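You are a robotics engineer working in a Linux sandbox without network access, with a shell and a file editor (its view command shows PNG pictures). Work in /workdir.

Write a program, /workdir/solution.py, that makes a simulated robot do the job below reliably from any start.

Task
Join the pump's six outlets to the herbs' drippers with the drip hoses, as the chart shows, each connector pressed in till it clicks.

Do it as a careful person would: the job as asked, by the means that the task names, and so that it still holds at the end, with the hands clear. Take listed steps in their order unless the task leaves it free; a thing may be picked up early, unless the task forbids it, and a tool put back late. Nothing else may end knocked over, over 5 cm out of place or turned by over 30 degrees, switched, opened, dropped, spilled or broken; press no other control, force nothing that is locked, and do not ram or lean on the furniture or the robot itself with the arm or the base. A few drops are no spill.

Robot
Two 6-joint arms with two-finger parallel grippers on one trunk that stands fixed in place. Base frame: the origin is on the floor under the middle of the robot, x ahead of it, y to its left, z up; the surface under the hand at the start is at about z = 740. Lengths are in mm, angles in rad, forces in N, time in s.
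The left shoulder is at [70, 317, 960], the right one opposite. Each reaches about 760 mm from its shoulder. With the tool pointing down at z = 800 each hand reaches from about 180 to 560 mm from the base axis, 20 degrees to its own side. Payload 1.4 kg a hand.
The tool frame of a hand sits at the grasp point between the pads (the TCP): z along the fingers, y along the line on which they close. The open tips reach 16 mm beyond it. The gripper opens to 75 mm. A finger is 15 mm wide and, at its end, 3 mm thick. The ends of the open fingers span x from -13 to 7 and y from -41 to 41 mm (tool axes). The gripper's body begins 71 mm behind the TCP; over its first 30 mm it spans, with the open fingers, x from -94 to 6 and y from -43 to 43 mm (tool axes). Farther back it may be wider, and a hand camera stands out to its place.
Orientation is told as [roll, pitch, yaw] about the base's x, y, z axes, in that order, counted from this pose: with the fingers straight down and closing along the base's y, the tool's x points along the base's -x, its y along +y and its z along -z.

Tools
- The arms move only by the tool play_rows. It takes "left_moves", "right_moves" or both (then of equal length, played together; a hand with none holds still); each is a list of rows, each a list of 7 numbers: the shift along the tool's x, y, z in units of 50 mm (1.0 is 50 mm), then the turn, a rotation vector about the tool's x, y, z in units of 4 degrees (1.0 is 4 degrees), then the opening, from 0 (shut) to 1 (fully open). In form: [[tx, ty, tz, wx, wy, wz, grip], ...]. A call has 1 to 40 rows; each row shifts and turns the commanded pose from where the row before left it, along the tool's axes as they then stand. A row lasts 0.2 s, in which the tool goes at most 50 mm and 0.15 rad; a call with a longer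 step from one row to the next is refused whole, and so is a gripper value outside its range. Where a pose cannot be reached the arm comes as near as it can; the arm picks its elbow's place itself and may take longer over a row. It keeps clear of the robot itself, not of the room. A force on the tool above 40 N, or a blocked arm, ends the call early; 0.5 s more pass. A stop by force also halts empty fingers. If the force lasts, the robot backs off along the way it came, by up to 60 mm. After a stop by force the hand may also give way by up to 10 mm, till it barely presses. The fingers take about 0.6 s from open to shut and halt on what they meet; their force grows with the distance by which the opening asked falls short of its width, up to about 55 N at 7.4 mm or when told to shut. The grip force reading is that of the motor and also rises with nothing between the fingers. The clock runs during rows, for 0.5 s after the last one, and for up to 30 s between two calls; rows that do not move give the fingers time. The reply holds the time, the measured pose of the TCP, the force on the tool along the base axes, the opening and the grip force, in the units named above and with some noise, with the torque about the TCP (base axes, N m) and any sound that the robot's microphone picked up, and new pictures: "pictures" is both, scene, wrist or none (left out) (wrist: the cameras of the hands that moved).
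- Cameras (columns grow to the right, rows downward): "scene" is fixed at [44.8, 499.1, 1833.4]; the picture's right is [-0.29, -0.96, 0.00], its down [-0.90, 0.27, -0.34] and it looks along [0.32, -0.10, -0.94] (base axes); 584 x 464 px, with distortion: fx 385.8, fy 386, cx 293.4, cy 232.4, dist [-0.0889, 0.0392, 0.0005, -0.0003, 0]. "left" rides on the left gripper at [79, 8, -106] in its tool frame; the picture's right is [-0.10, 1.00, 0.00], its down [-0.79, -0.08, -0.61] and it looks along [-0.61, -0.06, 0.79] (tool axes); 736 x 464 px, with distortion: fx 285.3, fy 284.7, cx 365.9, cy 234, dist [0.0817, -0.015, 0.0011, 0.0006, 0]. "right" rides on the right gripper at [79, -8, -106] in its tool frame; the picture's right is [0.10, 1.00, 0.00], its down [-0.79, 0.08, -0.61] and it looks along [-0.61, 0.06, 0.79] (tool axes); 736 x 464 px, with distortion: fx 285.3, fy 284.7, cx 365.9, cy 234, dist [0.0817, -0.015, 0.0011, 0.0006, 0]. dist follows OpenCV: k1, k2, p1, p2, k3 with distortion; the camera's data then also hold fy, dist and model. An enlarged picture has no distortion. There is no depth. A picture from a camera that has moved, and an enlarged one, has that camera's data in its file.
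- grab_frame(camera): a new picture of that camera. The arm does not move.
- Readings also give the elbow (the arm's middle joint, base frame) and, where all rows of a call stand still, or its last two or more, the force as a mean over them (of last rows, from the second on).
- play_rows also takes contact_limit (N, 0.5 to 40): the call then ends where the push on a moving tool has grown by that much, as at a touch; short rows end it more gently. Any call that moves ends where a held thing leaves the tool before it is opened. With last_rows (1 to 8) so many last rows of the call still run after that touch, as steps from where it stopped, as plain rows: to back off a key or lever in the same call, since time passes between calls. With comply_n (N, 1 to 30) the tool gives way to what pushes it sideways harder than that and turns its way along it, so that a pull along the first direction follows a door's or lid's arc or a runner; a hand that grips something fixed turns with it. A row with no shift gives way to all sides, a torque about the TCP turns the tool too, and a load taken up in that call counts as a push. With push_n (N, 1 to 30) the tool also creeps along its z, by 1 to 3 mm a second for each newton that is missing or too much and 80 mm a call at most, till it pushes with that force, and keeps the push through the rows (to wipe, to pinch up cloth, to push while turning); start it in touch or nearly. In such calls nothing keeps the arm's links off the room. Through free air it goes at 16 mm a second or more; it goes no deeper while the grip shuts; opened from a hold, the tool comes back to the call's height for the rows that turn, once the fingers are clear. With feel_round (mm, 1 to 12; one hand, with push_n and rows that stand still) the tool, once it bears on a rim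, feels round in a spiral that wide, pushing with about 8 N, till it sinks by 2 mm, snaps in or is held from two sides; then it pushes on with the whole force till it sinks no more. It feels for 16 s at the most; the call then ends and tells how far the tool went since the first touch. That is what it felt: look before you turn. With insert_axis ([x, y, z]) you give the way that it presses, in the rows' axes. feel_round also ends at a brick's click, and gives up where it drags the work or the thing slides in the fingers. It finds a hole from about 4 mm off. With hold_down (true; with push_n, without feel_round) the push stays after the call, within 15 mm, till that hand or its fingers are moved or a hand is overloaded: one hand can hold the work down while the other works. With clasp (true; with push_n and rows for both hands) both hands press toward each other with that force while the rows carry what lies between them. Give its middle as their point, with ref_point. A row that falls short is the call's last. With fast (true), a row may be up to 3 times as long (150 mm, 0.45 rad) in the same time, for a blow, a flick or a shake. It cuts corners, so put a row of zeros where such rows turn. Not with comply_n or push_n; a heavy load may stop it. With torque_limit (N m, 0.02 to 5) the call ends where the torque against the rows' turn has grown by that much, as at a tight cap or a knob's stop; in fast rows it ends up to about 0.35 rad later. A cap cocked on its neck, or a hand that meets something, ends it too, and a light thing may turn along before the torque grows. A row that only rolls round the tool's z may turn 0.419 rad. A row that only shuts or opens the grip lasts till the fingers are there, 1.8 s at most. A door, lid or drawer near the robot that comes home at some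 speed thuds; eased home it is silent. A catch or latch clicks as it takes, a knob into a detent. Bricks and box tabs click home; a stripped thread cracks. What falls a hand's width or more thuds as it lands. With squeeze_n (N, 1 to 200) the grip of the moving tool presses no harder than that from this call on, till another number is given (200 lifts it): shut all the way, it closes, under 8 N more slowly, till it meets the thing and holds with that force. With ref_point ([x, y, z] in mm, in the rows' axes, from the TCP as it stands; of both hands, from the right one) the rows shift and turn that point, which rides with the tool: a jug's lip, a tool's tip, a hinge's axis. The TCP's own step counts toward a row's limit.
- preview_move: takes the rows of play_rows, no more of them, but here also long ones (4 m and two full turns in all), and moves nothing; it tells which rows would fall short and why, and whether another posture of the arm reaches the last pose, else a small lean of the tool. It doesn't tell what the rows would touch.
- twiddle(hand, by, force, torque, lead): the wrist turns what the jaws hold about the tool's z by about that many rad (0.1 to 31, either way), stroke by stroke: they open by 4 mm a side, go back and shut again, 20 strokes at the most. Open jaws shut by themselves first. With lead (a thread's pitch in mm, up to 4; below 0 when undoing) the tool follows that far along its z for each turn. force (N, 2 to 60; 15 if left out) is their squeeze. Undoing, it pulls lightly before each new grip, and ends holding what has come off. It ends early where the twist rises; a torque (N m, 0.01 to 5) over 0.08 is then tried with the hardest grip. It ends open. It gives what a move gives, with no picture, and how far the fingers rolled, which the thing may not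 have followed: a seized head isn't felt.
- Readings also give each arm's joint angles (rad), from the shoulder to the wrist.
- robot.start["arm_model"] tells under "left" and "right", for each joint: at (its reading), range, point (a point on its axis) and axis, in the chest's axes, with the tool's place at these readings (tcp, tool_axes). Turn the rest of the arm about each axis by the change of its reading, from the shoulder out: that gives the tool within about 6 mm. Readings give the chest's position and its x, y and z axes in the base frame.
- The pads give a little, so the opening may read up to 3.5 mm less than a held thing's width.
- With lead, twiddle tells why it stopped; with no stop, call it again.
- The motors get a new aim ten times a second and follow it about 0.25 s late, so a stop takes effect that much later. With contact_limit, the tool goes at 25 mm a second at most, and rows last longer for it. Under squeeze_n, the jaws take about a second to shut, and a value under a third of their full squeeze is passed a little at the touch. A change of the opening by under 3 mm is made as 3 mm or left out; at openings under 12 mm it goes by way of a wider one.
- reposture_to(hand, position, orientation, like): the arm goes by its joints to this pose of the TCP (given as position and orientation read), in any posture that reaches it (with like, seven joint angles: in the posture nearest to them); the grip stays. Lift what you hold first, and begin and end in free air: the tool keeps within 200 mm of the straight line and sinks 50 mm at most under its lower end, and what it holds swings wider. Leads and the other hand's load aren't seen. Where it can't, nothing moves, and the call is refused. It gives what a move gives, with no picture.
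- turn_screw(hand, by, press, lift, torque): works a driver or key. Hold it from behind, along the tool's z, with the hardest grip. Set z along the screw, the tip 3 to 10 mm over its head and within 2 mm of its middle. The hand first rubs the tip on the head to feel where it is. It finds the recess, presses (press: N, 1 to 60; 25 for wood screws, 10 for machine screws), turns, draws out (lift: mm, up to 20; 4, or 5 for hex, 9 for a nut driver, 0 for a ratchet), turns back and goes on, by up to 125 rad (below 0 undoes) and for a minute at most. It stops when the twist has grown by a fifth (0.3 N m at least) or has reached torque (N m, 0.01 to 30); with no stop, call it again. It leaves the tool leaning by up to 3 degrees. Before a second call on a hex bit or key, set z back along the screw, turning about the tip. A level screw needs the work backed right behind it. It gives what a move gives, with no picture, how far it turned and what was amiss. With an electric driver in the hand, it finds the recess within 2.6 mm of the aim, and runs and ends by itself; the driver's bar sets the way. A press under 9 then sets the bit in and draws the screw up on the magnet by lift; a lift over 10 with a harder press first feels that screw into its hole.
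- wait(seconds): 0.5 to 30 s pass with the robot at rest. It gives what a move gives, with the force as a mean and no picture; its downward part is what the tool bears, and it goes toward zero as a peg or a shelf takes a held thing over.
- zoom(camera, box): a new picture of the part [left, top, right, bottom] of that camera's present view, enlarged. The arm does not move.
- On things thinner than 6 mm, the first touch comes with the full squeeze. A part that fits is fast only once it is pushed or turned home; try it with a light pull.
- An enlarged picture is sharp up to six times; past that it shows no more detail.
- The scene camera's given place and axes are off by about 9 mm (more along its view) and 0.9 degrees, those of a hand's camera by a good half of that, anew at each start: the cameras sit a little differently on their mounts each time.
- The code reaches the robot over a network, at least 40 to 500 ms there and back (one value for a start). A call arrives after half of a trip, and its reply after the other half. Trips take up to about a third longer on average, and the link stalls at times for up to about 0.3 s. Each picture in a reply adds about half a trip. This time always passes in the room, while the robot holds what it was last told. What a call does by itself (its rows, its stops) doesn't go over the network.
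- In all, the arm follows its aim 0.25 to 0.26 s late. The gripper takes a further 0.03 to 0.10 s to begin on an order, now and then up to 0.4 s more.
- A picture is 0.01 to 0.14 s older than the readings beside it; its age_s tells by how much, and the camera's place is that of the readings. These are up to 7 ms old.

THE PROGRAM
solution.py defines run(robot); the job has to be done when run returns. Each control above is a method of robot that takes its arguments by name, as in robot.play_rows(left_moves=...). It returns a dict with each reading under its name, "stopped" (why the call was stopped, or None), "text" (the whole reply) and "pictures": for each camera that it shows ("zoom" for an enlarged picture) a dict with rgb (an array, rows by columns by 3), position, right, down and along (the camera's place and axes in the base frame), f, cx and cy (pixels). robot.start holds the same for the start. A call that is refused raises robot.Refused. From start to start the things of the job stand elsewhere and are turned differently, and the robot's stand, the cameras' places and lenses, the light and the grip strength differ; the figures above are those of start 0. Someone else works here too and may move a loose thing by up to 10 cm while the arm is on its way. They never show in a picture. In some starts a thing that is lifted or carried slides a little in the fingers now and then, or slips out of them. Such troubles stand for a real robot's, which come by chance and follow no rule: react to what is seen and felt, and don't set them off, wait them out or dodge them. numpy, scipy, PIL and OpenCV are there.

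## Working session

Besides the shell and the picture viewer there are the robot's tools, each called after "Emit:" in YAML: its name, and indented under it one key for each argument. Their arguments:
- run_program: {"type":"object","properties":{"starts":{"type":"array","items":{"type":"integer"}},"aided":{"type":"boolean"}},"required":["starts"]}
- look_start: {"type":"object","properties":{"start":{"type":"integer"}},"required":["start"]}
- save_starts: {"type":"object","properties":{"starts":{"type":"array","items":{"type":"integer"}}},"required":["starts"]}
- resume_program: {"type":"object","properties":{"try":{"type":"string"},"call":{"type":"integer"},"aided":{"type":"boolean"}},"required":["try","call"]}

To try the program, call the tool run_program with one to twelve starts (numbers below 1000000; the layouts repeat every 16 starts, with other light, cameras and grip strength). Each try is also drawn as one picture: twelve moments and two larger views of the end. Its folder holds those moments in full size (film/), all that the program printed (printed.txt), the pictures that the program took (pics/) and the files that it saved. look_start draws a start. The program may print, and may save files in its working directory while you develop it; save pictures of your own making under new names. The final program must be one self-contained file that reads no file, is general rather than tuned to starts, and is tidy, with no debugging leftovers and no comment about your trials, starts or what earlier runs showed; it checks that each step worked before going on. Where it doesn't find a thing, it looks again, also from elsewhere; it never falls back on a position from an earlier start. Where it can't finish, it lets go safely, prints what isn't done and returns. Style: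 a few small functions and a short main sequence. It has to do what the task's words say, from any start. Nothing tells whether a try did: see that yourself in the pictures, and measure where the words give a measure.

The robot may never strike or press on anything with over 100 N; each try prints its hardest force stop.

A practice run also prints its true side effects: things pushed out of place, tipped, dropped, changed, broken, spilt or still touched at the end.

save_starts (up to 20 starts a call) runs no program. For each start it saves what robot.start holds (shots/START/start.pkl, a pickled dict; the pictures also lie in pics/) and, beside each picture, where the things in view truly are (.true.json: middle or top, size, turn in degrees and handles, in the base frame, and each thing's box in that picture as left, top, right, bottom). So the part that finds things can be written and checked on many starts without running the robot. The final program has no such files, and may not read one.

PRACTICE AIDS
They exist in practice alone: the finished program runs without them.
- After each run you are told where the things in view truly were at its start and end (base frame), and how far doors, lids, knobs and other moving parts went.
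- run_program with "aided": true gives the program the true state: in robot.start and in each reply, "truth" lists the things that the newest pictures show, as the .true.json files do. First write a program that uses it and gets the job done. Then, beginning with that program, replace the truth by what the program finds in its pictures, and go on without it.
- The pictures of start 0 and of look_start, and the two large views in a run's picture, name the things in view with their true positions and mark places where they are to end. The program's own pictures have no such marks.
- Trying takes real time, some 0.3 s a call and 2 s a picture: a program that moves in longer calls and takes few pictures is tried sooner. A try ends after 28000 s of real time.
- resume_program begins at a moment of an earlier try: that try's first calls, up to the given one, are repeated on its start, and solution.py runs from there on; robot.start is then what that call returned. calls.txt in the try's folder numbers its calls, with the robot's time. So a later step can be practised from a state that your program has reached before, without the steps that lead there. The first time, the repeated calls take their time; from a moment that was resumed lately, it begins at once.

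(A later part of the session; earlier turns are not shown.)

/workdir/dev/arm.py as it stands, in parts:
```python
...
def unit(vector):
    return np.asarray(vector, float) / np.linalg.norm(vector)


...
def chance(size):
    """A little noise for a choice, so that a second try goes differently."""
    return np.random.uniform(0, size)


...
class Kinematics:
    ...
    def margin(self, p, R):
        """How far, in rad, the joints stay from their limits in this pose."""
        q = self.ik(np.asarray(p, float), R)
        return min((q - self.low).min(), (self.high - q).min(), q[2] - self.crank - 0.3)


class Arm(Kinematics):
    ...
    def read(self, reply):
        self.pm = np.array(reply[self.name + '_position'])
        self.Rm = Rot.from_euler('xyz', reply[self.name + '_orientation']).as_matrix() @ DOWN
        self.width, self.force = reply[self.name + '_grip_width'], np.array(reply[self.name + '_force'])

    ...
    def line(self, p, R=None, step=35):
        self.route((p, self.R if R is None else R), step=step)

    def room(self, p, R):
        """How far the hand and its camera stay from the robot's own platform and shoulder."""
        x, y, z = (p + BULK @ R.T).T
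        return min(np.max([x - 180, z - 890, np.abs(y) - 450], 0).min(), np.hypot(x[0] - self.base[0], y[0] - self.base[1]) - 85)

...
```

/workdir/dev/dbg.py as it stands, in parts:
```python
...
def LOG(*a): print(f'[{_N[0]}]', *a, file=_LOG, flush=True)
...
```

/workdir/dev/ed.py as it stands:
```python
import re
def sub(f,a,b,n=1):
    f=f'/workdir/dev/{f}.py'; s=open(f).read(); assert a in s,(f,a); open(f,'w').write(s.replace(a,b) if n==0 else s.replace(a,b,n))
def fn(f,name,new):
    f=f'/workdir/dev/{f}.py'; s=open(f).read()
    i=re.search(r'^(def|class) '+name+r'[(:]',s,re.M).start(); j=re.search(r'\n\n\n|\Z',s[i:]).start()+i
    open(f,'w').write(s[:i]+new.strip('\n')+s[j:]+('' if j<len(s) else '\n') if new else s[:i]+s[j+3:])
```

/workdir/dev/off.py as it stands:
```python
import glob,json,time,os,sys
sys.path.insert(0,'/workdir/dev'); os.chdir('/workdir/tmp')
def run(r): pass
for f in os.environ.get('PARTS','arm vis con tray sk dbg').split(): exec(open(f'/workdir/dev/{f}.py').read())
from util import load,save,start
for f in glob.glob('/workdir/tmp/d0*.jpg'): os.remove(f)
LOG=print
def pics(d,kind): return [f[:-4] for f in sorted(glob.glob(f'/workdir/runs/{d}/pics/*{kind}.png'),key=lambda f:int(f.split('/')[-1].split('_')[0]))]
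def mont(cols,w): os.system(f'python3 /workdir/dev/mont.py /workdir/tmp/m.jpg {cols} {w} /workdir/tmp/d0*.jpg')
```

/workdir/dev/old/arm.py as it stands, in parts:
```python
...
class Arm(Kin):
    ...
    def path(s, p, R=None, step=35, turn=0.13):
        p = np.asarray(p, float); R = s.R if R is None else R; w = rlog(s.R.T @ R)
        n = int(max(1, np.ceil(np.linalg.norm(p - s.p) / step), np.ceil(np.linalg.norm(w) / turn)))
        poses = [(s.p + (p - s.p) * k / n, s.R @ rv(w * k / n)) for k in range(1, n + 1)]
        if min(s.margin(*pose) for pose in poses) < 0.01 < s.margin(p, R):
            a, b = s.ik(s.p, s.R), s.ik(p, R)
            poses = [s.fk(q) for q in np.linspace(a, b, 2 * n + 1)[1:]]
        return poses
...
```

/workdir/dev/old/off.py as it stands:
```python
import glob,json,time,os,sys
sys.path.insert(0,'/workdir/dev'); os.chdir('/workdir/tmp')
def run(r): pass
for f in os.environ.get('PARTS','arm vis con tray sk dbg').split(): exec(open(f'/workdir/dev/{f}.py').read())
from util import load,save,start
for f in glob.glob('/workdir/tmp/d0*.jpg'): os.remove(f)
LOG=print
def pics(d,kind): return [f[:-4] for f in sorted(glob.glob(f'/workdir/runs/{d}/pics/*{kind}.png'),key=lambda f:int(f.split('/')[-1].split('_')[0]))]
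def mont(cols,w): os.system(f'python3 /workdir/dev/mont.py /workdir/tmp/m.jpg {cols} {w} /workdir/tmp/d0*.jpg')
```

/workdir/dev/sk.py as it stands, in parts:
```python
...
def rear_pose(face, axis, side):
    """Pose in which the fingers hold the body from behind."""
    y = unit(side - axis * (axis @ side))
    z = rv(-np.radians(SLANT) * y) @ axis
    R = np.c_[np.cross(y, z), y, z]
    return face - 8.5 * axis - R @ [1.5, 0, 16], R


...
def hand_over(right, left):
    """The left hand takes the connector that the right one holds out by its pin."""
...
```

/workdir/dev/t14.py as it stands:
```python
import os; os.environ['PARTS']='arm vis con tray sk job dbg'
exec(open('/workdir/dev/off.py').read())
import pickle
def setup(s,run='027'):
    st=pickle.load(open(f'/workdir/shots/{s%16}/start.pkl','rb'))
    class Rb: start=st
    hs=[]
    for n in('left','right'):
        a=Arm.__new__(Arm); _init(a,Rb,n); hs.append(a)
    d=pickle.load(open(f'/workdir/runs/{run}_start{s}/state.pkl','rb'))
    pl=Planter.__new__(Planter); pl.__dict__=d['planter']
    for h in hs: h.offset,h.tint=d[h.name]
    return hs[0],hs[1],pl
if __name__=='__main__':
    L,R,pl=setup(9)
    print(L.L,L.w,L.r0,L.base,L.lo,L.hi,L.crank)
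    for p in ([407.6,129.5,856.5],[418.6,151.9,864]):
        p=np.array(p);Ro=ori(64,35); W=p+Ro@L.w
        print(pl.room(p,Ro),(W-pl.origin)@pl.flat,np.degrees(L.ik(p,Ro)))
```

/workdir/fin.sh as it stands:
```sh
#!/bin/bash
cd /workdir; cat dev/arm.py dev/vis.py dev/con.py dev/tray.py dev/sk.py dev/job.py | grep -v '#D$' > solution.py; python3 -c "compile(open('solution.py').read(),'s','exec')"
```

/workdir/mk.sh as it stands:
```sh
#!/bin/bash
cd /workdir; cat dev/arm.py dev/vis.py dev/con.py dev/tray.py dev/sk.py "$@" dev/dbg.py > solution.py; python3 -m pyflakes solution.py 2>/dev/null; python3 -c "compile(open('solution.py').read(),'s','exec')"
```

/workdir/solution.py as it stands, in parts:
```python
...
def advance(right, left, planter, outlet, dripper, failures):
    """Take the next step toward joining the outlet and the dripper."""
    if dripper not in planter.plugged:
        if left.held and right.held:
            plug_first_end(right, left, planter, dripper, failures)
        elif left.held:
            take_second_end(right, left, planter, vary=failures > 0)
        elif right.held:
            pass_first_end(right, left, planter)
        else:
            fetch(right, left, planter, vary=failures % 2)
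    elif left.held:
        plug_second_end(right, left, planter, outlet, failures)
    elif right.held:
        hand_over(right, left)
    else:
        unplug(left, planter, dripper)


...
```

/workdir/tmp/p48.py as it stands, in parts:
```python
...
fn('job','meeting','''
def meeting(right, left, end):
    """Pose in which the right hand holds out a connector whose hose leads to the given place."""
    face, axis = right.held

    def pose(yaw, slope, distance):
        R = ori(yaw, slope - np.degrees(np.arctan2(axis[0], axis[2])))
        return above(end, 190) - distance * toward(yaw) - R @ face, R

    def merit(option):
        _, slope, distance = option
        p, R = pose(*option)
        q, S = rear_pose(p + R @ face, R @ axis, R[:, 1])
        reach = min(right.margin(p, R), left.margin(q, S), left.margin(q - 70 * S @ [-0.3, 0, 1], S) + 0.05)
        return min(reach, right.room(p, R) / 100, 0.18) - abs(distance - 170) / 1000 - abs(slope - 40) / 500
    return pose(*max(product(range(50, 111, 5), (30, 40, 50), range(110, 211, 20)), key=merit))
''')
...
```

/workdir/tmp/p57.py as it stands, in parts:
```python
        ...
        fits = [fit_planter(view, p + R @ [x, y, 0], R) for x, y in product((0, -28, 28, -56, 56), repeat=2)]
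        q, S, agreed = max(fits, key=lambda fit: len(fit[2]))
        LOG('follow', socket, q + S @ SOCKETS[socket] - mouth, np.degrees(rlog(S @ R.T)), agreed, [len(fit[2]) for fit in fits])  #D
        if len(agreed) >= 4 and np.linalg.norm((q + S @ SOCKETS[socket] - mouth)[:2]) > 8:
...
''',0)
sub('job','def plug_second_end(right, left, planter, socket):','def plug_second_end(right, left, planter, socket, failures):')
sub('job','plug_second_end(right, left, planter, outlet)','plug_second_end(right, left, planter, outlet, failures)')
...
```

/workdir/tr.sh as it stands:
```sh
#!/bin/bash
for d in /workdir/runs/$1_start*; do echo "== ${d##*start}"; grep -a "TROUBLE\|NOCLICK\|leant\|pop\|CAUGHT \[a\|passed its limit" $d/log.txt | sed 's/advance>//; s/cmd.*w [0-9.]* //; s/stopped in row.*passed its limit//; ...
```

View /workdir/tmp/m.jpg

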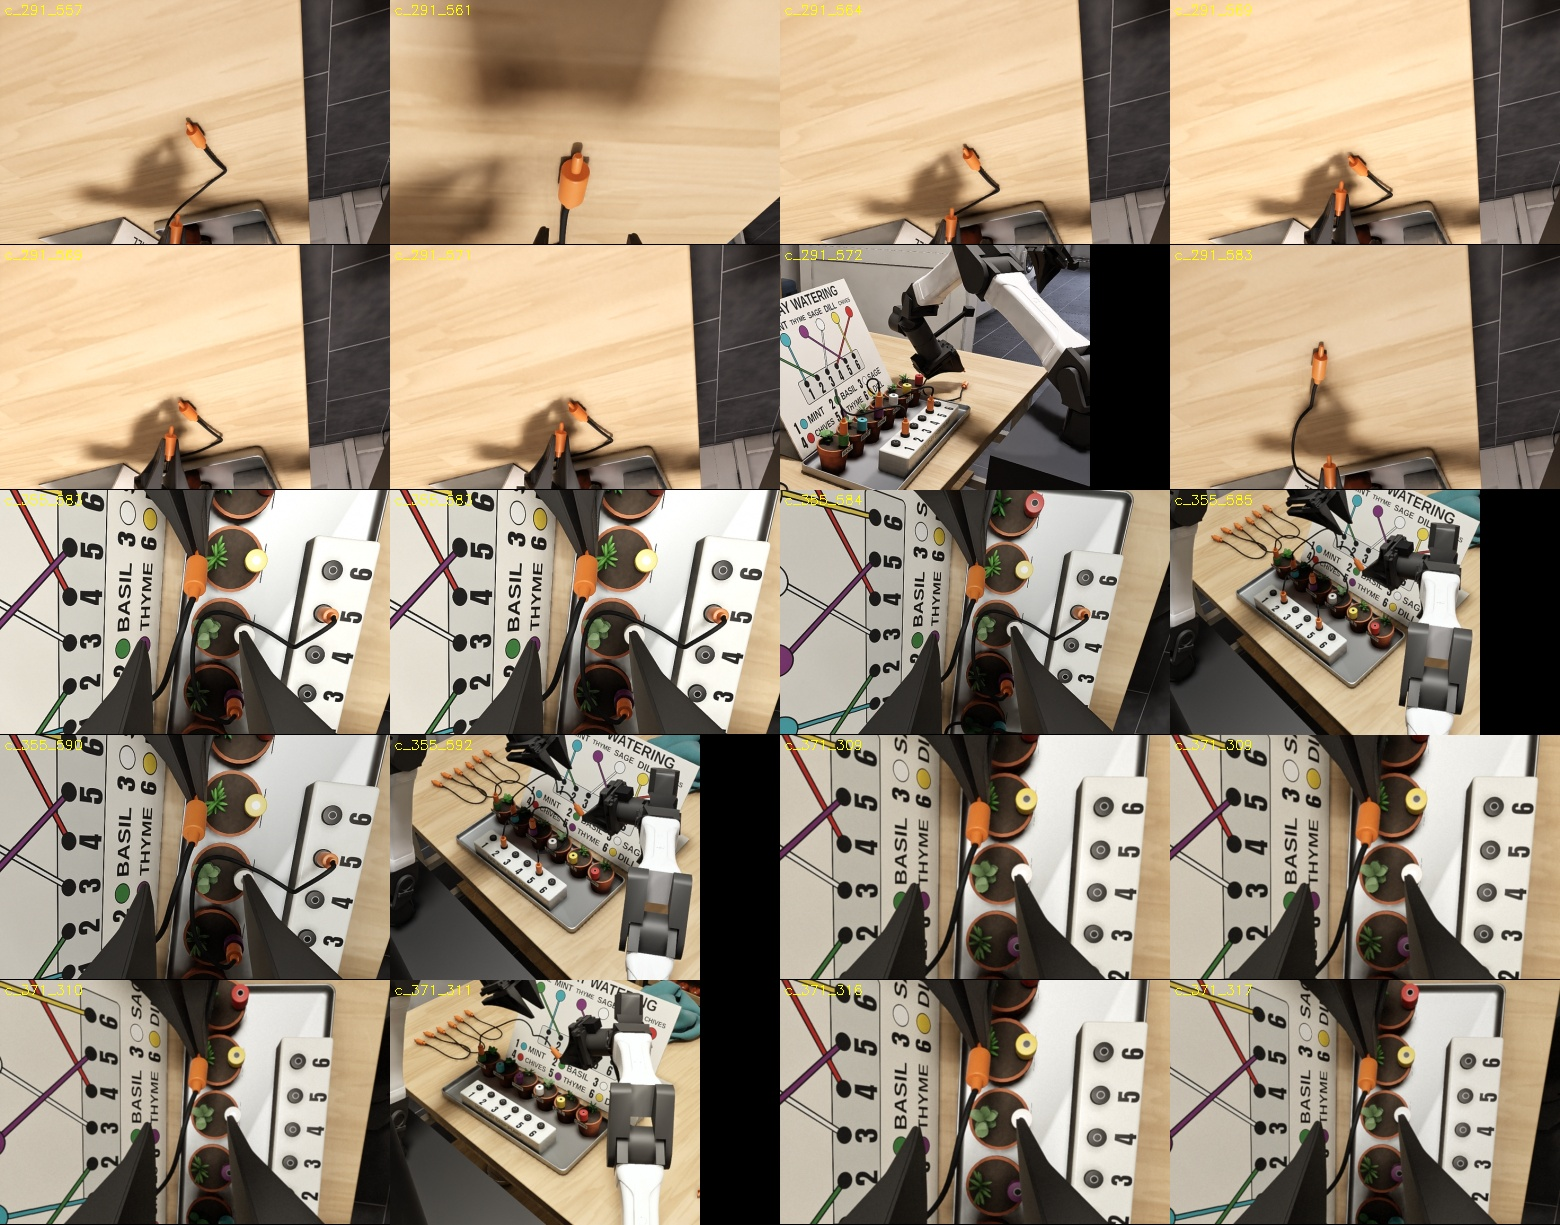

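```bash
cd /workdir; cat > tmp/p58.py <<'E'
import sys; sys.path.insert(0,'/workdir/dev')
from ed import *
sub('job','q, S, agreed = max(fits, key=lambda fit: len(fit[2]))\n        LOG(\'follow\'','q, S, agreed = max(fits, key=lambda fit: len(fit[2]) - np.linalg.norm(fit[0] - p) / 35)\n        LOG(\'follow\'')
sub('job','''def plug_second_end(''','''def pass_second_end(right, left, planter, socket, failures):
    """The right hand gives the other end to the left hand, from a different place after each failure."""
    if failures:
        p, R = meeting(right, left, planter.mouths[socket][0])
        right.line(p + [-10 - chance(35), chance(30), 0], R)
    hand_over(right, left)


def plug_second_end(''')
sub('job','''    elif right.held:
        hand_over(right, left)
''','''    elif right.held:
        pass_second_end(right, left, planter, dripper, failures)
''')
E
python3 tmp/p58.py; ./fin.sh; python3 dev/lint.py; cat > tmp/a.py <<'E'
exec(open('/workdir/dev/t14.py').read().split("if __name__")[0])
import re
for s in (291,354,200,205,212):
    L,R,pl=setup(s,'053'); R.held=(np.array([-4.,0.5,17.5]),unit([0.87,0,-0.49])); out=[]
    for d in range(6,12):
        p,Ro=meeting(R,L,pl.mouths[d][0]); m=[]
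        for off in ([0,0,0],[-10,30,0],[-45,0,0],[-45,30,0]):
            pp=p+off; q,S=rear_pose(pp+Ro@R.held[0],Ro@R.held[1],Ro[:,1])
            m.append(min(R.margin(pp,Ro),L.margin(q,S),L.margin(q-70*S@[-0.3,0,1],S)+0.05,R.room(pp,Ro)/100,L.room(q,S)/100))
        out.append(np.round(m,2))
    print(s,*out)
E
python3 tmp/a.py
```

```text
unused def run
unused global run
unknown attrs set()
291 [ 0.16 -0.12  0.2   0.13] [0.2  0.17 0.25 0.2 ] [0.2  0.18 0.26 0.22] [0.19 0.18 0.26 0.23] [0.18 0.19 0.18 0.25] [0.2  0.21 0.26 0.29]
354 [0.1  0.06 0.12 0.08] [0.18 0.14 0.19 0.15] [0.21 0.18 0.22 0.18] [0.2  0.17 0.22 0.18] [0.21 0.19 0.25 0.21] [ 0.19  0.19 -0.12 -0.12]
200 [ 0.05 -0.3   0.1   0.05] [0.17 0.05 0.2  0.16] [0.18 0.15 0.2  0.16] [0.2  0.17 0.23 0.18] [0.18 0.16 0.22 0.17] [ 0.18  0.16 -0.19 -0.19]
205 [ 0.12 -0.3   0.14  0.1 ] [0.17 0.13 0.18 0.13] [0.2  0.16 0.2  0.16] [0.18 0.15 0.2  0.15] [0.19 0.16 0.22 0.18] [0.21 0.2  0.14 0.14]
212 [ 0.06 -0.3   0.09  0.04] [0.17 0.09 0.19 0.15] [0.21 0.17 0.23 0.18] [0.2  0.17 0.22 0.18] [0.18 0.15 0.22 0.17] [0.21 0.2  0.13 0.13]
```

```bash
cd /workdir; cat > tmp/p59.py <<'E'
import sys; sys.path.insert(0,'/workdir/dev')
from ed import *
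sub('job','def meeting(right, left, end):','def meeting(right, left, end, vary=False):')
sub('job','''        return min(reach, right.room(p, R) / 100, 0.18) - abs(distance - 170) / 1000 - abs(slope - 40) / 500
''','''        liking = vary * chance(0.15) - abs(distance - 170) / 1000 - abs(slope - 40) / 500
        return min(reach, right.room(p, R) / 100, 0.18) + liking
''')
sub('job','''        p, R = meeting(right, left, planter.mouths[socket][0])
        right.line(p + [-10 - chance(35), chance(30), 0], R)
''','''        right.line(*meeting(right, left, planter.mouths[socket][0], vary=True))
''')
E
python3 tmp/p59.py; cat > tmp/a.py <<'E'
exec(open('/workdir/dev/t14.py').read().split("if __name__")[0])
for s in (291,200):
    L,R,pl=setup(s,'053'); R.held=(np.array([-4.,0.5,17.5]),unit([0.87,0,-0.49]))
    for d in (6,7,9,11):
        p0,R0=meeting(R,L,pl.mouths[d][0]); out=[]
        for k in range(5):
            pp,Ro=meeting(R,L,pl.mouths[d][0],True); q,S=rear_pose(pp+Ro@R.held[0],Ro@R.held[1],Ro[:,1])
            out.append((*map(int,(pp-p0)[:2]),round(float(min(R.margin(pp,Ro),L.margin(q,S),L.margin(q-70*S@[-0.3,0,1],S)+0.05,R.room(pp,Ro)/100,L.room(q,S)/100)),2),int(min(pl.room(pp,Ro),pl.room(q,S),pl.room(q-70*S@[-0.3,0,1],S)))))
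        print(s,d,int(pl.room(p0,R0)),*out)
E
python3 tmp/a.py
```

```text
291 6 41 (0, 0, 0.13, 14) (0, 0, 0.16, 41) (-3, 19, 0.1, 14) (0, 0, 0.16, 41) (-19, -2, 0.1, 14)
291 7 16 (-15, -3, 0.16, 20) (-30, -25, 0.16, 43) (-5, 19, 0.18, 14) (-16, -3, 0.21, 41) (-32, -5, 0.13, 23)
291 9 92 (31, 20, 0.23, 101) (16, 19, 0.21, 86) (-16, 2, 0.16, 92) (-19, -17, 0.18, 107) (16, 19, 0.21, 86)
291 11 178 (35, 11, 0.18, 108) (15, -4, 0.22, 108) (15, -4, 0.22, 108) (10, -24, 0.17, 108) (15, -4, 0.22, 108)
200 6 41 (0, 0, 0.04, 11) (-19, -2, 0.03, 14) (-19, -2, 0.03, 14) (0, 0, 0.05, 41) (0, 0, 0.05, 41)
200 7 69 (0, 0, 0.17, 69) (-14, -23, 0.17, 43) (0, 0, 0.17, 69) (5, -19, 0.19, 60) (-17, -3, 0.14, 31)
200 9 86 (16, 0, 0.24, 86) (31, 20, 0.25, 86) (49, 2, 0.17, 87) (16, 0, 0.24, 86) (16, 0, 0.24, 86)
200 11 171 (6, -25, 0.21, 131) (64, -2, 0.18, 131) (29, -13, 0.25, 131) (45, -18, 0.21, 131) (29, -13, 0.25, 131)
```

```bash
cd /workdir; mkdir -p dev/old/v54; cp dev/{arm,vis,con,tray,sk,job}.py dev/old/v54/; ./mk.sh dev/job.py
```

```text
(no output)
```

Emit:
run_program:
  starts: [400,401,402,403,404,406,407,409,410,411,414,415]

```text
start 400: the program ran to its end; ended at 1738 s after 1141 calls; force stops 0; side effects: none; picture: runs/054_start400/film.png
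truly, at the start (base frame, mm): drip hose middle [376.0, -34.0, 743.0]; hose connector middle [292.0, -78.0, 747.0], turned 93.0 degrees; hose connector middle [281.0, -40.0, 747.0], turned -72.0 degrees; drip hose middle [314.0, 666.0, 742.0]; hose connector middle [318.0, 762.0, 747.0], turned -16.0 degrees; hose connector middle [357.0, 752.0, 747.0], turned 168.0 degrees; drip hose middle [398.0, 677.0, 742.0]; hose connector middle [402.0, 773.0, 747.0], turned -17.0 degrees; hose connector middle [441.0, 763.0, 747.0], turned 168.0 degrees; drip hose middle [505.0, 661.0, 742.0]; hose connector middle [486.0, 754.0, 747.0], turned -3.0 degrees; hose connector middle [526.0, 754.0, 747.0], turned -178.0 degrees; drip hose middle [444.0, -9.0, 743.0]; hose connector middle [356.0, 28.0, 747.0], turned 48.0 degrees; hose connector middle [379.0, 61.0, 747.0], turned -81.0 degrees; drip hose middle [515.0, -126.0, 742.0]
truly, at the end (base frame, mm): drip hose middle [376.0, 401.0, 838.0]; hose connector middle [322.0, 431.0, 807.0], turned 83.0 degrees; hose connector middle [394.0, 427.0, 833.0], turned 57.0 degrees; drip hose middle [341.0, 210.0, 866.0]; hose connector middle [315.0, 312.0, 807.0], turned 32.0 degrees; hose connector middle [380.0, 163.0, 833.0], turned -14.0 degrees; drip hose middle [389.0, 204.0, 842.0]; hose connector middle [384.0, 229.0, 833.0], turned -8.0 degrees; hose connector middle [312.0, 232.0, 807.0], turned -75.0 degrees; drip hose middle [351.0, 286.0, 872.0]; hose connector middle [387.0, 295.0, 833.0], turned -16.0 degrees; hose connector middle [319.0, 352.0, 807.0], turned -95.0 degrees; drip hose middle [400.0, 425.0, 847.0]; hose connector middle [397.0, 493.0, 833.0], turned -20.0 degrees; hose connector middle [320.0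, 392.0, 807.0], turned -2.0 degrees; drip hose middle [392.0, 295.0, 853.0]

start 401: the program ran to its end; ended at 1998 s after 1115 calls; force stops 1, the hardest at 42 N; side effects: none; picture: runs/054_start401/film.png
truly, at the start (base frame, mm): drip hose middle [499.0, -119.0, 744.0]; hose connector middle [406.0, -120.0, 748.0], turned 54.0 degrees; hose connector middle [408.0, -95.0, 747.0], turned 74.0 degrees; drip hose middle [387.0, 600.0, 742.0]; hose connector middle [377.0, 695.0, 747.0], turned -9.0 degrees; hose connector middle [417.0, 691.0, 747.0], turned 176.0 degrees; drip hose middle [476.0, 627.0, 742.0]; hose connector middle [455.0, 720.0, 747.0], turned -1.0 degrees; hose connector middle [495.0, 721.0, 747.0], turned -177.0 degrees; drip hose middle [570.0, 619.0, 742.0]; hose connector middle [540.0, 709.0, 747.0], turned 4.0 degrees; hose connector middle [580.0, 714.0, 747.0], turned -171.0 degrees; drip hose middle [520.0, -33.0, 742.0]; hose connector middle [425.0, -45.0, 747.0], turned 83.0 degrees; hose connector middle [429.0, -5.0, 747.0], turned -93.0 degrees; drip hose middle [440.0, -155.0, 743.0]
truly, at the end (base frame, mm): drip hose middle [424.0, 354.0, 849.0]; hose connector middle [409.0, 422.0, 833.0], turned -29.0 degrees; hose connector middle [350.0, 310.0, 807.0], turned -26.0 degrees; drip hose middle [438.0, 122.0, 840.0]; hose connector middle [369.0, 151.0, 807.0], turned 111.0 degrees; hose connector middle [440.0, 160.0, 833.0], turned -18.0 degrees; drip hose middle [395.0, 209.0, 859.0]; hose connector middle [433.0, 226.0, 833.0], turned -13.0 degrees; hose connector middle [355.0, 271.0, 807.0], turned -105.0 degrees; drip hose middle [386.0, 145.0, 875.0]; hose connector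 middle [359.0, 230.0, 807.0], turned 51.0 degrees; hose connector middle [448.0, 95.0, 834.0], turned -12.0 degrees; drip hose middle [442.0, 231.0, 844.0]; hose connector middle [425.0, 291.0, 833.0], turned -15.0 degrees; hose connector middle [365.0, 190.0, 807.0], turned -4.0 degrees; drip hose middle [426.0, 333.0, 843.0]

start 402: the program ran to its end; ended at 2062 s after 1136 calls; force stops 0; side effects: none; picture: runs/054_start402/film.png
truly, at the start (base frame, mm): drip hose middle [377.0, -65.0, 742.0]; hose connector middle [282.0, -78.0, 747.0], turned 83.0 degrees; hose connector middle [285.0, -38.0, 747.0], turned -92.0 degrees; drip hose middle [299.0, 645.0, 742.0]; hose connector middle [316.0, 739.0, 747.0], turned -25.0 degrees; hose connector middle [354.0, 724.0, 747.0], turned 160.0 degrees; drip hose middle [430.0, 663.0, 742.0]; hose connector middle [410.0, 756.0, 747.0], turned -2.0 degrees; hose connector middle [450.0, 756.0, 747.0], turned -178.0 degrees; drip hose middle [506.0, 684.0, 742.0]; hose connector middle [483.0, 777.0, 747.0], turned 0.0 degrees; hose connector middle [523.0, 778.0, 747.0], turned -176.0 degrees; drip hose middle [470.0, 62.0, 744.0]; hose connector middle [377.0, 46.0, 747.0], turned -70.0 degrees; hose connector middle [376.0, 85.0, 747.0], turned 94.0 degrees; drip hose middle [454.0, -164.0, 742.0]
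truly, at the end (base frame, mm): drip hose middle [372.0, 426.0, 836.0]; hose connector middle [298.0, 384.0, 807.0], turned 143.0 degrees; hose connector middle [369.0, 489.0, 833.0], turned -34.0 degrees; drip hose middle [353.0, 275.0, 865.0]; hose connector middle [298.0, 344.0, 807.0], turned 19.0 degrees; hose connector middle [369.0, 291.0, 833.0], turned -12.0 degrees; drip hose middle [364.0, 186.0, 845.0]; hose connector middle [298.0, 224.0, 807.0], turned 95.0 degrees; hose connector middle [369.0, 225.0, 833.0], turned -26.0 degrees; drip hose middle [330.0, 232.0, 888.0]; hose connector middle [297.0, 304.0, 807.0], turned 26.0 degrees; hose connector middle [369.0, 159.0, 833.0], turned -11.0 degrees; drip hose middle [375.0, 297.0, 838.0]; hose connector middle [369.0, 357.0, 833.0], turned -29.0 degrees; hose connector middle [297.0, 264.0, 807.0], turned -94.0 degrees; drip hose middle [354.0, 379.0, 862.0]

start 403: the program ran to its end; ended at 4661 s after 3010 calls; force stops 0; side effects: none; picture: runs/054_start403/film.png
truly, at the start (base frame, mm): drip hose middle [426.0, -112.0, 742.0]; hose connector middle [342.0, -157.0, 747.0], turned 104.0 degrees; hose connector middle [331.0, -118.0, 747.0], turned -72.0 degrees; drip hose middle [427.0, 619.0, 744.0]; hose connector middle [386.0, 705.0, 747.0], turned 11.0 degrees; hose connector middle [424.0, 715.0, 747.0], turned 15.0 degrees; drip hose middle [482.0, 613.0, 742.0]; hose connector middle [460.0, 706.0, 747.0], turned -2.0 degrees; hose connector middle [500.0, 706.0, 747.0], turned -177.0 degrees; drip hose middle [556.0, 624.0, 742.0]; hose connector middle [534.0, 716.0, 747.0], turned -1.0 degrees; hose connector middle [574.0, 717.0, 747.0], turned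 -176.0 degrees; drip hose middle [547.0, 64.0, 745.0]; hose connector middle [475.0, 3.0, 747.0], turned -60.0 degrees; hose connector middle [454.0, 37.0, 747.0], turned 123.0 degrees; drip hose middle [590.0, -178.0, 742.0]
truly, at the end (base frame, mm): drip hose middle [430.0, 389.0, 856.0]; hose connector middle [417.0, 453.0, 833.0], turned -32.0 degrees; hose connector middle [352.0, 344.0, 807.0], turned -11.0 degrees; drip hose middle [427.0, 619.0, 744.0]; hose connector middle [386.0, 705.0, 747.0], turned 11.0 degrees; hose connector middle [424.0, 715.0, 747.0], turned 15.0 degrees; drip hose middle [482.0, 613.0, 742.0]; hose connector middle [460.0, 706.0, 747.0], turned -2.0 degrees; hose connector middle [500.0, 706.0, 747.0], turned -177.0 degrees; drip hose middle [556.0, 624.0, 742.0]; hose connector middle [534.0, 716.0, 747.0], turned -1.0 degrees; hose connector middle [574.0, 717.0, 747.0], turned -176.0 degrees; drip hose middle [379.0, -123.0, 750.0]; hose connector middle [358.0, -125.0, 748.0], turned 46.0 degrees; hose connector middle [372.0, -164.0, 749.0], turned 45.0 degrees; drip hose middle [391.0, 277.0, 830.0]
A step has failed: a hose takes too many steps.
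A step has failed: a hose takes too many steps.
Outlet 1 is not joined to its dripper.
Outlet 3 is not joined to its dripper.
Outlet 4 is not joined to its dripper.
Outlet 6 is not joined to its dripper.

start 404: the program ran to its end; ended at 1536 s after 960 calls; force stops 0; side effects: none; picture: runs/054_start404/film.png
truly, at the start (base frame, mm): drip hose middle [349.0, -40.0, 743.0]; hose connector middle [253.0, -49.0, 747.0], turned 80.0 degrees; hose connector middle [260.0, -9.0, 747.0], turned 53.0 degrees; drip hose middle [341.0, 655.0, 742.0]; hose connector middle [336.0, 751.0, 747.0], turned -12.0 degrees; hose connector middle [376.0, 744.0, 747.0], turned 173.0 degrees; drip hose middle [430.0, 663.0, 742.0]; hose connector middle [410.0, 756.0, 747.0], turned -2.0 degrees; hose connector middle [450.0, 756.0, 747.0], turned -178.0 degrees; drip hose middle [498.0, 663.0, 742.0]; hose connector middle [478.0, 756.0, 747.0], turned -2.0 degrees; hose connector middle [518.0, 756.0, 747.0], turned -178.0 degrees; drip hose middle [522.0, 37.0, 742.0]; hose connector middle [427.0, 25.0, 747.0], turned 84.0 degrees; hose connector middle [430.0, 65.0, 747.0], turned -93.0 degrees; drip hose middle [435.0, -43.0, 743.0]
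truly, at the end (base frame, mm): drip hose middle [381.0, 451.0, 836.0]; hose connector middle [306.0, 412.0, 807.0], turned 128.0 degrees; hose connector middle [380.0, 515.0, 833.0], turned -59.0 degrees; drip hose middle [370.0, 213.0, 844.0]; hose connector middle [302.0, 252.0, 807.0], turned 68.0 degrees; hose connector middle [374.0, 251.0, 833.0], turned -17.0 degrees; drip hose middle [344.0, 306.0, 865.0]; hose connector middle [375.0, 317.0, 833.0], turned -29.0 degrees; hose connector middle [305.0, 372.0, 807.0], turned -88.0 degrees; drip hose middle [336.0, 259.0, 888.0]; hose connector middle [372.0, 185.0, 833.0], turned -21.0 degrees; hose connector middle [303.0, 332.0, 807.0], turned -89.0 degrees; drip hose middle [370.0, 408.0, 864.0]; hose connector middle [306.0, 452.0, 807.0], turned 51.0 degrees; hose connector middle [378.0, 449.0, 833.0], turned -32.0 degrees; drip hose middle [382.0, 318.0, 851.0]

start 406: the program ran to its end; ended at 1886 s after 1102 calls; force stops 0; side effects: none; picture: runs/054_start406/film.png
truly, at the start (base frame, mm): drip hose middle [323.0, -15.0, 742.0]; hose connector middle [240.0, -62.0, 747.0], turned 105.0 degrees; hose connector middle [228.0, -24.0, 747.0], turned -70.0 degrees; drip hose middle [303.0, 720.0, 742.0]; hose connector middle [278.0, 812.0, 747.0], turned 1.0 degrees; hose connector middle [318.0, 814.0, 747.0], turned -174.0 degrees; drip hose middle [382.0, 723.0, 743.0]; hose connector middle [358.0, 815.0, 747.0], turned -1.0 degrees; hose connector middle [398.0, 817.0, 747.0], turned -168.0 degrees; drip hose middle [436.0, 726.0, 743.0]; hose connector middle [442.0, 821.0, 747.0], turned 163.0 degrees; hose connector middle [480.0, 810.0, 747.0], turned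 168.0 degrees; drip hose middle [460.0, 132.0, 742.0]; hose connector middle [379.0, 82.0, 747.0], turned 107.0 degrees; hose connector middle [365.0, 120.0, 747.0], turned -68.0 degrees; drip hose middle [412.0, -69.0, 742.0]
truly, at the end (base frame, mm): drip hose middle [312.0, 450.0, 862.0]; hose connector middle [330.0, 493.0, 833.0], turned -29.0 degrees; hose connector middle [258.0, 496.0, 807.0], turned -87.0 degrees; drip hose middle [293.0, 310.0, 887.0]; hose connector middle [320.0, 229.0, 833.0], turned -16.0 degrees; hose connector middle [253.0, 376.0, 807.0], turned -128.0 degrees; drip hose middle [291.0, 302.0, 901.0]; hose connector middle [322.0, 295.0, 833.0], turned -18.0 degrees; hose connector middle [250.0, 296.0, 807.0], turned -29.0 degrees; drip hose middle [311.0, 351.0, 857.0]; hose connector middle [255.0, 416.0, 808.0], turned 71.0 degrees; hose connector middle [325.0, 361.0, 833.0], turned -12.0 degrees; drip hose middle [337.0, 491.0, 851.0]; hose connector middle [333.0, 558.0, 833.0], turned -33.0 degrees; hose connector middle [257.0, 456.0, 807.0], turned -7.0 degrees; drip hose middle [325.0, 358.0, 830.0]

start 407: the program ran to its end; ended at 1582 s after 969 calls; force stops 0; side effects: none; picture: runs/054_start407/film.png
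truly, at the start (base frame, mm): drip hose middle [402.0, -15.0, 742.0]; hose connector middle [308.0, -35.0, 747.0], turned 88.0 degrees; hose connector middle [308.0, 5.0, 747.0], turned -88.0 degrees; drip hose middle [254.0, 717.0, 742.0]; hose connector middle [270.0, 811.0, 747.0], turned -24.0 degrees; hose connector middle [307.0, 797.0, 747.0], turned 161.0 degrees; drip hose middle [365.0, 719.0, 742.0]; hose connector middle [352.0, 813.0, 747.0], turned -6.0 degrees; hose connector middle [392.0, 811.0, 747.0], turned 178.0 degrees; drip hose middle [446.0, 713.0, 742.0]; hose connector middle [430.0, 807.0, 747.0], turned -5.0 degrees; hose connector middle [471.0, 805.0, 747.0], turned -180.0 degrees; drip hose middle [322.0, 48.0, 742.0]; hose connector middle [230.0, 21.0, 747.0], turned 93.0 degrees; hose connector middle [227.0, 61.0, 747.0], turned -83.0 degrees; drip hose middle [466.0, -83.0, 742.0]
truly, at the end (base frame, mm): drip hose middle [318.0, 316.0, 831.0]; hose connector middle [244.0, 292.0, 807.0], turned 168.0 degrees; hose connector middle [322.0, 381.0, 834.0], turned -33.0 degrees; drip hose middle [318.0, 233.0, 834.0]; hose connector middle [243.0, 253.0, 807.0], turned 115.0 degrees; hose connector middle [314.0, 249.0, 833.0], turned -23.0 degrees; drip hose middle [299.0, 302.0, 859.0]; hose connector middle [250.0, 372.0, 808.0], turned 42.0 degrees; hose connector middle [318.0, 316.0, 833.0], turned -16.0 degrees; drip hose middle [280.0, 261.0, 885.0]; hose connector middle [247.0, 333.0, 807.0], turned 30.0 degrees; hose connector middle [310.0, 184.0, 833.0], turned -14.0 degrees; drip hose middle [329.0, 450.0, 840.0]; hose connector middle [252.0, 413.0, 807.0], turned 168.0 degrees; hose connector middle [330.0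, 513.0, 833.0], turned -15.0 degrees; drip hose middle [317.0, 410.0, 860.0]

start 409: the program ran to its end; ended at 1518 s after 1020 calls; force stops 0; side effects: none; picture: runs/054_start409/film.png
truly, at the start (base frame, mm): drip hose middle [402.0, -16.0, 742.0]; hose connector middle [308.0, -35.0, 747.0], turned 87.0 degrees; hose connector middle [308.0, 5.0, 747.0], turned -88.0 degrees; drip hose middle [289.0, 716.0, 742.0]; hose connector middle [265.0, 809.0, 747.0], turned 0.0 degrees; hose connector middle [305.0, 811.0, 747.0], turned -175.0 degrees; drip hose middle [352.0, 725.0, 742.0]; hose connector middle [340.0, 820.0, 747.0], turned -8.0 degrees; hose connector middle [380.0, 816.0, 747.0], turned 177.0 degrees; drip hose middle [448.0, 715.0, 742.0]; hose connector middle [430.0, 808.0, 747.0], turned -3.0 degrees; hose connector middle [471.0, 808.0, 747.0], turned -179.0 degrees; drip hose middle [456.0, 39.0, 742.0]; hose connector middle [363.0, 61.0, 747.0], turned 63.0 degrees; hose connector middle [380.0, 97.0, 747.0], turned -113.0 degrees; drip hose middle [319.0, -90.0, 742.0]
truly, at the end (base frame, mm): drip hose middle [313.0, 456.0, 862.0]; hose connector middle [248.0, 492.0, 807.0], turned 99.0 degrees; hose connector middle [320.0, 497.0, 833.0], turned -25.0 degrees; drip hose middle [342.0, 283.0, 834.0]; hose connector middle [335.0, 299.0, 833.0], turned -29.0 degrees; drip hose middle [314.0, 350.0, 862.0]; hose connector middle [255.0, 412.0, 807.0], turned 70.0 degrees; drip hose middle [283.0, 289.0, 884.0]; hose connector middle [257.0, 372.0, 807.0], turned 29.0 degrees; hose connector middle [340.0, 234.0, 833.0], turned -25.0 degrees; drip hose middle [321.0, 499.0, 837.0]; hose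 connector middle [252.0, 452.0, 808.0], turned 171.0 degrees; hose connector middle [315.0, 563.0, 833.0], turned -27.0 degrees; drip hose middle [337.0, 366.0, 847.0]; hose connector middle [325.0, 431.0, 833.0], turned -17.0 degrees; hose connector middle [261.0, 332.0, 807.0], turned -21.0 degrees

start 410: the program ran to its end; ended at 1435 s after 1028 calls; force stops 2, the hardest at 45 N; side effects: none; picture: runs/054_start410/film.png
truly, at the start (base frame, mm): drip hose middle [367.0, -82.0, 745.0]; hose connector middle [276.0, -115.0, 747.0], turned 93.0 degrees; hose connector middle [273.0, -75.0, 747.0], turned 95.0 degrees; drip hose middle [356.0, 638.0, 742.0]; hose connector middle [320.0, 727.0, 747.0], turned 8.0 degrees; hose connector middle [360.0, 734.0, 747.0], turned -167.0 degrees; drip hose middle [430.0, 661.0, 742.0]; hose connector middle [405.0, 753.0, 747.0], turned 1.0 degrees; hose connector middle [445.0, 755.0, 747.0], turned -174.0 degrees; drip hose middle [507.0, 677.0, 742.0]; hose connector middle [487.0, 771.0, 747.0], turned -2.0 degrees; hose connector middle [527.0, 771.0, 747.0], turned -177.0 degrees; drip hose middle [410.0, -57.0, 743.0]; hose connector middle [322.0, -18.0, 747.0], turned 50.0 degrees; hose connector middle [346.0, 14.0, 747.0], turned -125.0 degrees; drip hose middle [469.0, -134.0, 743.0]
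truly, at the end (base frame, mm): drip hose middle [382.0, 352.0, 863.0]; hose connector middle [317.0, 390.0, 808.0], turned 98.0 degrees; hose connector middle [388.0, 389.0, 833.0], turned -31.0 degrees; drip hose middle [387.0, 160.0, 845.0]; hose connector middle [314.0, 190.0, 808.0], turned 102.0 degrees; hose connector middle [386.0, 190.0, 834.0], turned -27.0 degrees; drip hose middle [362.0, 243.0, 848.0]; hose connector middle [315.0, 311.0, 807.0], turned 89.0 degrees; hose connector middle [386.0, 257.0, 833.0], turned -30.0 degrees; drip hose middle [341.0, 196.0, 883.0]; hose connector middle [314.0, 271.0, 808.0], turned 54.0 degrees; hose connector middle [384.0, 125.0, 833.0], turned -22.0 degrees; drip hose middle [395.0, 386.0, 861.0]; hose connector middle [389.0, 454.0, 833.0], turned -20.0 degrees; hose connector middle [316.0, 351.0, 807.0], turned -17.0 degrees; drip hose middle [387.0, 257.0, 831.0]

start 411: the program ran to its end; ended at 1669 s after 967 calls; force stops 0; side effects: none; picture: runs/054_start411/film.png
truly, at the start (base frame, mm): drip hose middle [529.0, -53.0, 743.0]; hose connector middle [472.0, -135.0, 747.0], turned 126.0 degrees; hose connector middle [435.0, -80.0, 751.0], turned -87.0 degrees; drip hose middle [290.0, 665.0, 742.0]; hose connector middle [312.0, 757.0, 747.0], turned -28.0 degrees; hose connector middle [348.0, 740.0, 747.0], turned 157.0 degrees; drip hose middle [414.0, 649.0, 742.0]; hose connector middle [400.0, 743.0, 747.0], turned -6.0 degrees; hose connector middle [440.0, 741.0, 747.0], turned 179.0 degrees; drip hose middle [499.0, 664.0, 742.0]; hose connector middle [473.0, 756.0, 747.0], turned 1.0 degrees; hose connector middle [513.0, 759.0, 747.0], turned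 -174.0 degrees; drip hose middle [492.0, 50.0, 742.0]; hose connector middle [407.0, 6.0, 747.0], turned 104.0 degrees; hose connector middle [396.0, 44.0, 747.0], turned -72.0 degrees; drip hose middle [403.0, -71.0, 743.0]
truly, at the end (base frame, mm): drip hose middle [380.0, 300.0, 831.0]; hose connector middle [308.0, 267.0, 807.0], turned 124.0 degrees; hose connector middle [374.0, 366.0, 833.0], turned -20.0 degrees; drip hose middle [335.0, 231.0, 887.0]; hose connector middle [305.0, 308.0, 807.0], turned 23.0 degrees; hose connector middle [387.0, 168.0, 833.0], turned -16.0 degrees; drip hose middle [392.0, 208.0, 842.0]; hose connector middle [383.0, 234.0, 833.0], turned -26.0 degrees; hose connector middle [312.0, 228.0, 807.0], turned -54.0 degrees; drip hose middle [357.0, 281.0, 857.0]; hose connector middle [303.0, 347.0, 807.0], turned 68.0 degrees; hose connector middle [378.0, 300.0, 833.0], turned -14.0 degrees; drip hose middle [379.0, 431.0, 846.0]; hose connector middle [300.0, 388.0, 807.0], turned 101.0 degrees; hose connector middle [365.0, 497.0, 834.0], turned -21.0 degrees; drip hose middle [360.0, 388.0, 864.0]

start 414: the program ran to its end; ended at 1696 s after 1045 calls; force stops 0; side effects: none; picture: runs/054_start414/film.png
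truly, at the start (base frame, mm): drip hose middle [452.0, -63.0, 744.0]; hose connector middle [358.0, -85.0, 747.0], turned 75.0 degrees; hose connector middle [358.0, -45.0, 747.0], turned -43.0 degrees; drip hose middle [359.0, 640.0, 742.0]; hose connector middle [321.0, 728.0, 747.0], turned 9.0 degrees; hose connector middle [361.0, 737.0, 747.0], turned -166.0 degrees; drip hose middle [416.0, 677.0, 742.0]; hose connector middle [397.0, 772.0, 747.0], turned -4.0 degrees; hose connector middle [437.0, 770.0, 747.0], turned -177.0 degrees; drip hose middle [498.0, 663.0, 742.0]; hose connector middle [478.0, 756.0, 747.0], turned -2.0 degrees; hose connector middle [518.0, 756.0, 747.0], turned -178.0 degrees; drip hose middle [394.0, -14.0, 743.0]; hose connector middle [301.0, 12.0, 747.0], turned 58.0 degrees; hose connector middle [321.0, 47.0, 747.0], turned -101.0 degrees; drip hose middle [452.0, -133.0, 742.0]
truly, at the end (base frame, mm): drip hose middle [392.0, 310.0, 830.0]; hose connector middle [320.0, 280.0, 807.0], turned 150.0 degrees; hose connector middle [388.0, 377.0, 833.0], turned -29.0 degrees; drip hose middle [355.0, 249.0, 891.0]; hose connector middle [397.0, 179.0, 833.0], turned -26.0 degrees; hose connector middle [318.0, 320.0, 807.0], turned -102.0 degrees; drip hose middle [398.0, 215.0, 845.0]; hose connector middle [322.0, 240.0, 807.0], turned 101.0 degrees; hose connector middle [394.0, 245.0, 833.0], turned -26.0 degrees; drip hose middle [358.0, 306.0, 865.0]; hose connector middle [391.0, 311.0, 833.0], turned -27.0 degrees; hose connector middle [316.0, 361.0, 807.0], turned -112.0 degrees; drip hose middle [387.0, 446.0, 841.0]; hose connector middle [315.0, 400.0, 807.0], turned 168.0 degrees; hose connector middle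 [382.0, 508.0, 833.0], turned -22.0 degrees; drip hose middle [380.0, 403.0, 860.0]

start 415: the program ran to its end; ended at 1407 s after 1058 calls; force stops 0; side effects: none; picture: runs/054_start415/film.png
truly, at the start (base frame, mm): drip hose middle [383.0, -74.0, 742.0]; hose connector middle [289.0, -89.0, 747.0], turned 85.0 degrees; hose connector middle [291.0, -49.0, 747.0], turned -91.0 degrees; drip hose middle [354.0, 678.0, 742.0]; hose connector middle [326.0, 769.0, 747.0], turned 3.0 degrees; hose connector middle [366.0, 773.0, 747.0], turned -173.0 degrees; drip hose middle [434.0, 680.0, 742.0]; hose connector middle [406.0, 771.0, 747.0], turned 3.0 degrees; hose connector middle [446.0, 775.0, 747.0], turned -172.0 degrees; drip hose middle [505.0, 668.0, 742.0]; hose connector middle [487.0, 762.0, 747.0], turned -3.0 degrees; hose connector middle [527.0, 761.0, 747.0], turned -179.0 degrees; drip hose middle [456.0, -10.0, 742.0]; hose connector middle [364.0, 17.0, 747.0], turned 59.0 degrees; hose connector middle [383.0, 52.0, 747.0], turned -116.0 degrees; drip hose middle [504.0, -178.0, 742.0]
truly, at the end (base frame, mm): drip hose middle [370.0, 388.0, 863.0]; hose connector middle [308.0, 430.0, 807.0], turned 94.0 degrees; hose connector middle [380.0, 425.0, 833.0], turned -34.0 degrees; drip hose middle [362.0, 190.0, 845.0]; hose connector middle [297.0, 230.0, 807.0], turned 93.0 degrees; hose connector middle [369.0, 227.0, 834.0], turned -12.0 degrees; drip hose middle [351.0, 283.0, 855.0]; hose connector middle [303.0, 350.0, 807.0], turned 104.0 degrees; hose connector middle [372.0, 293.0, 833.0], turned -17.0 degrees; drip hose middle [326.0, 206.0, 868.0]; hose connector middle [301.0, 310.0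, 807.0], turned 7.0 degrees; hose connector middle [365.0, 162.0, 834.0], turned -14.0 degrees; drip hose middle [386.0, 422.0, 853.0]; hose connector middle [383.0, 491.0, 834.0], turned -39.0 degrees; hose connector middle [306.0, 390.0, 807.0], turned -12.0 degrees; drip hose middle [378.0, 293.0, 841.0]
```

```bash
cd /workdir; ./tr.sh 054 | sed 's/advance>//' | awk '/^== /{n=0} n++<26' | cut -c1-150
```

```text
== 400
3 [390] TROUBLE the second end does not lie free take_second_end
[557] TROUBLE a connector is not where it was take_second_end>pick_if_clear>track
[1098] TROUBLE the right hand fell short pass_second_end>hand_over>route>play
== 401
[1024] R t 1834.7 2 (right hand): the force on the tool passed its limit at 42 N (the readings are from after the stop); the comma
== 402
2 [383] TROUBLE the second end does not lie free take_second_end
== 403
[409] TROUBLE a connector slipped from the right hand plug_first_end>lift_both_ends>route>play
2 [457] TROUBLE stopped in row 1 (left hand): the arm was blocked; the commanded pose is now the measured one plug_first_end>plug_in
[614] TROUBLE a connector slipped from the left hand plug_second_end>plug_in>find_hole>clicks>go>line>route>play
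[636] L t 914.3 2  ['heard: pop']
[636] pull 16 [ 0.3  0.7 -1.2] [431.1 320.8 855.6] pop
[637] pull 20 [-0.7  0.  -0.3] [426.6 320.5 860.4] pop
[638] pull 24 [ 0.3 -0.1 -1.6] [425.  320.  862.5] pop
3 [666] TROUBLE the second end does not lie free take_second_end
34 [853] TROUBLE a socket is not to be seen plug_first_end>plug_in>find_hole>hover
6 [2070] TROUBLE the second end does not lie free take_second_end
4 [2286] TROUBLE a connector is not where it was fetch>lift_any>pick_waist>reach_down>track
[2401] TROUBLE the right hand missed the waist of a connector fetch>lift_any>pick_waist>clasp
11 [2525] TROUBLE the second end does not lie free take_second_end
== 404
== 406
[272] TROUBLE the right hand fell short pass_first_end>hand_over>route>play
== 407
== 409
== 410
[603] R t 823.4 2 (right hand): the force on the tool passed its limit at 40 N (the readings are from after the stop); the command
[769] R t 1060.5 8 (right hand): the force on the tool passed its limit at 45 N (the readings are from after the stop); the comman
[769] TROUBLE  at 45 N  take_second_end>pick_if_clear>pick_pin>route>play
== 411
== 414
== 415
[289] TROUBLE the second end does not lie free take_second_end
[1027] TROUBLE the right hand fell short pass_second_end>hand_over>route>play
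```

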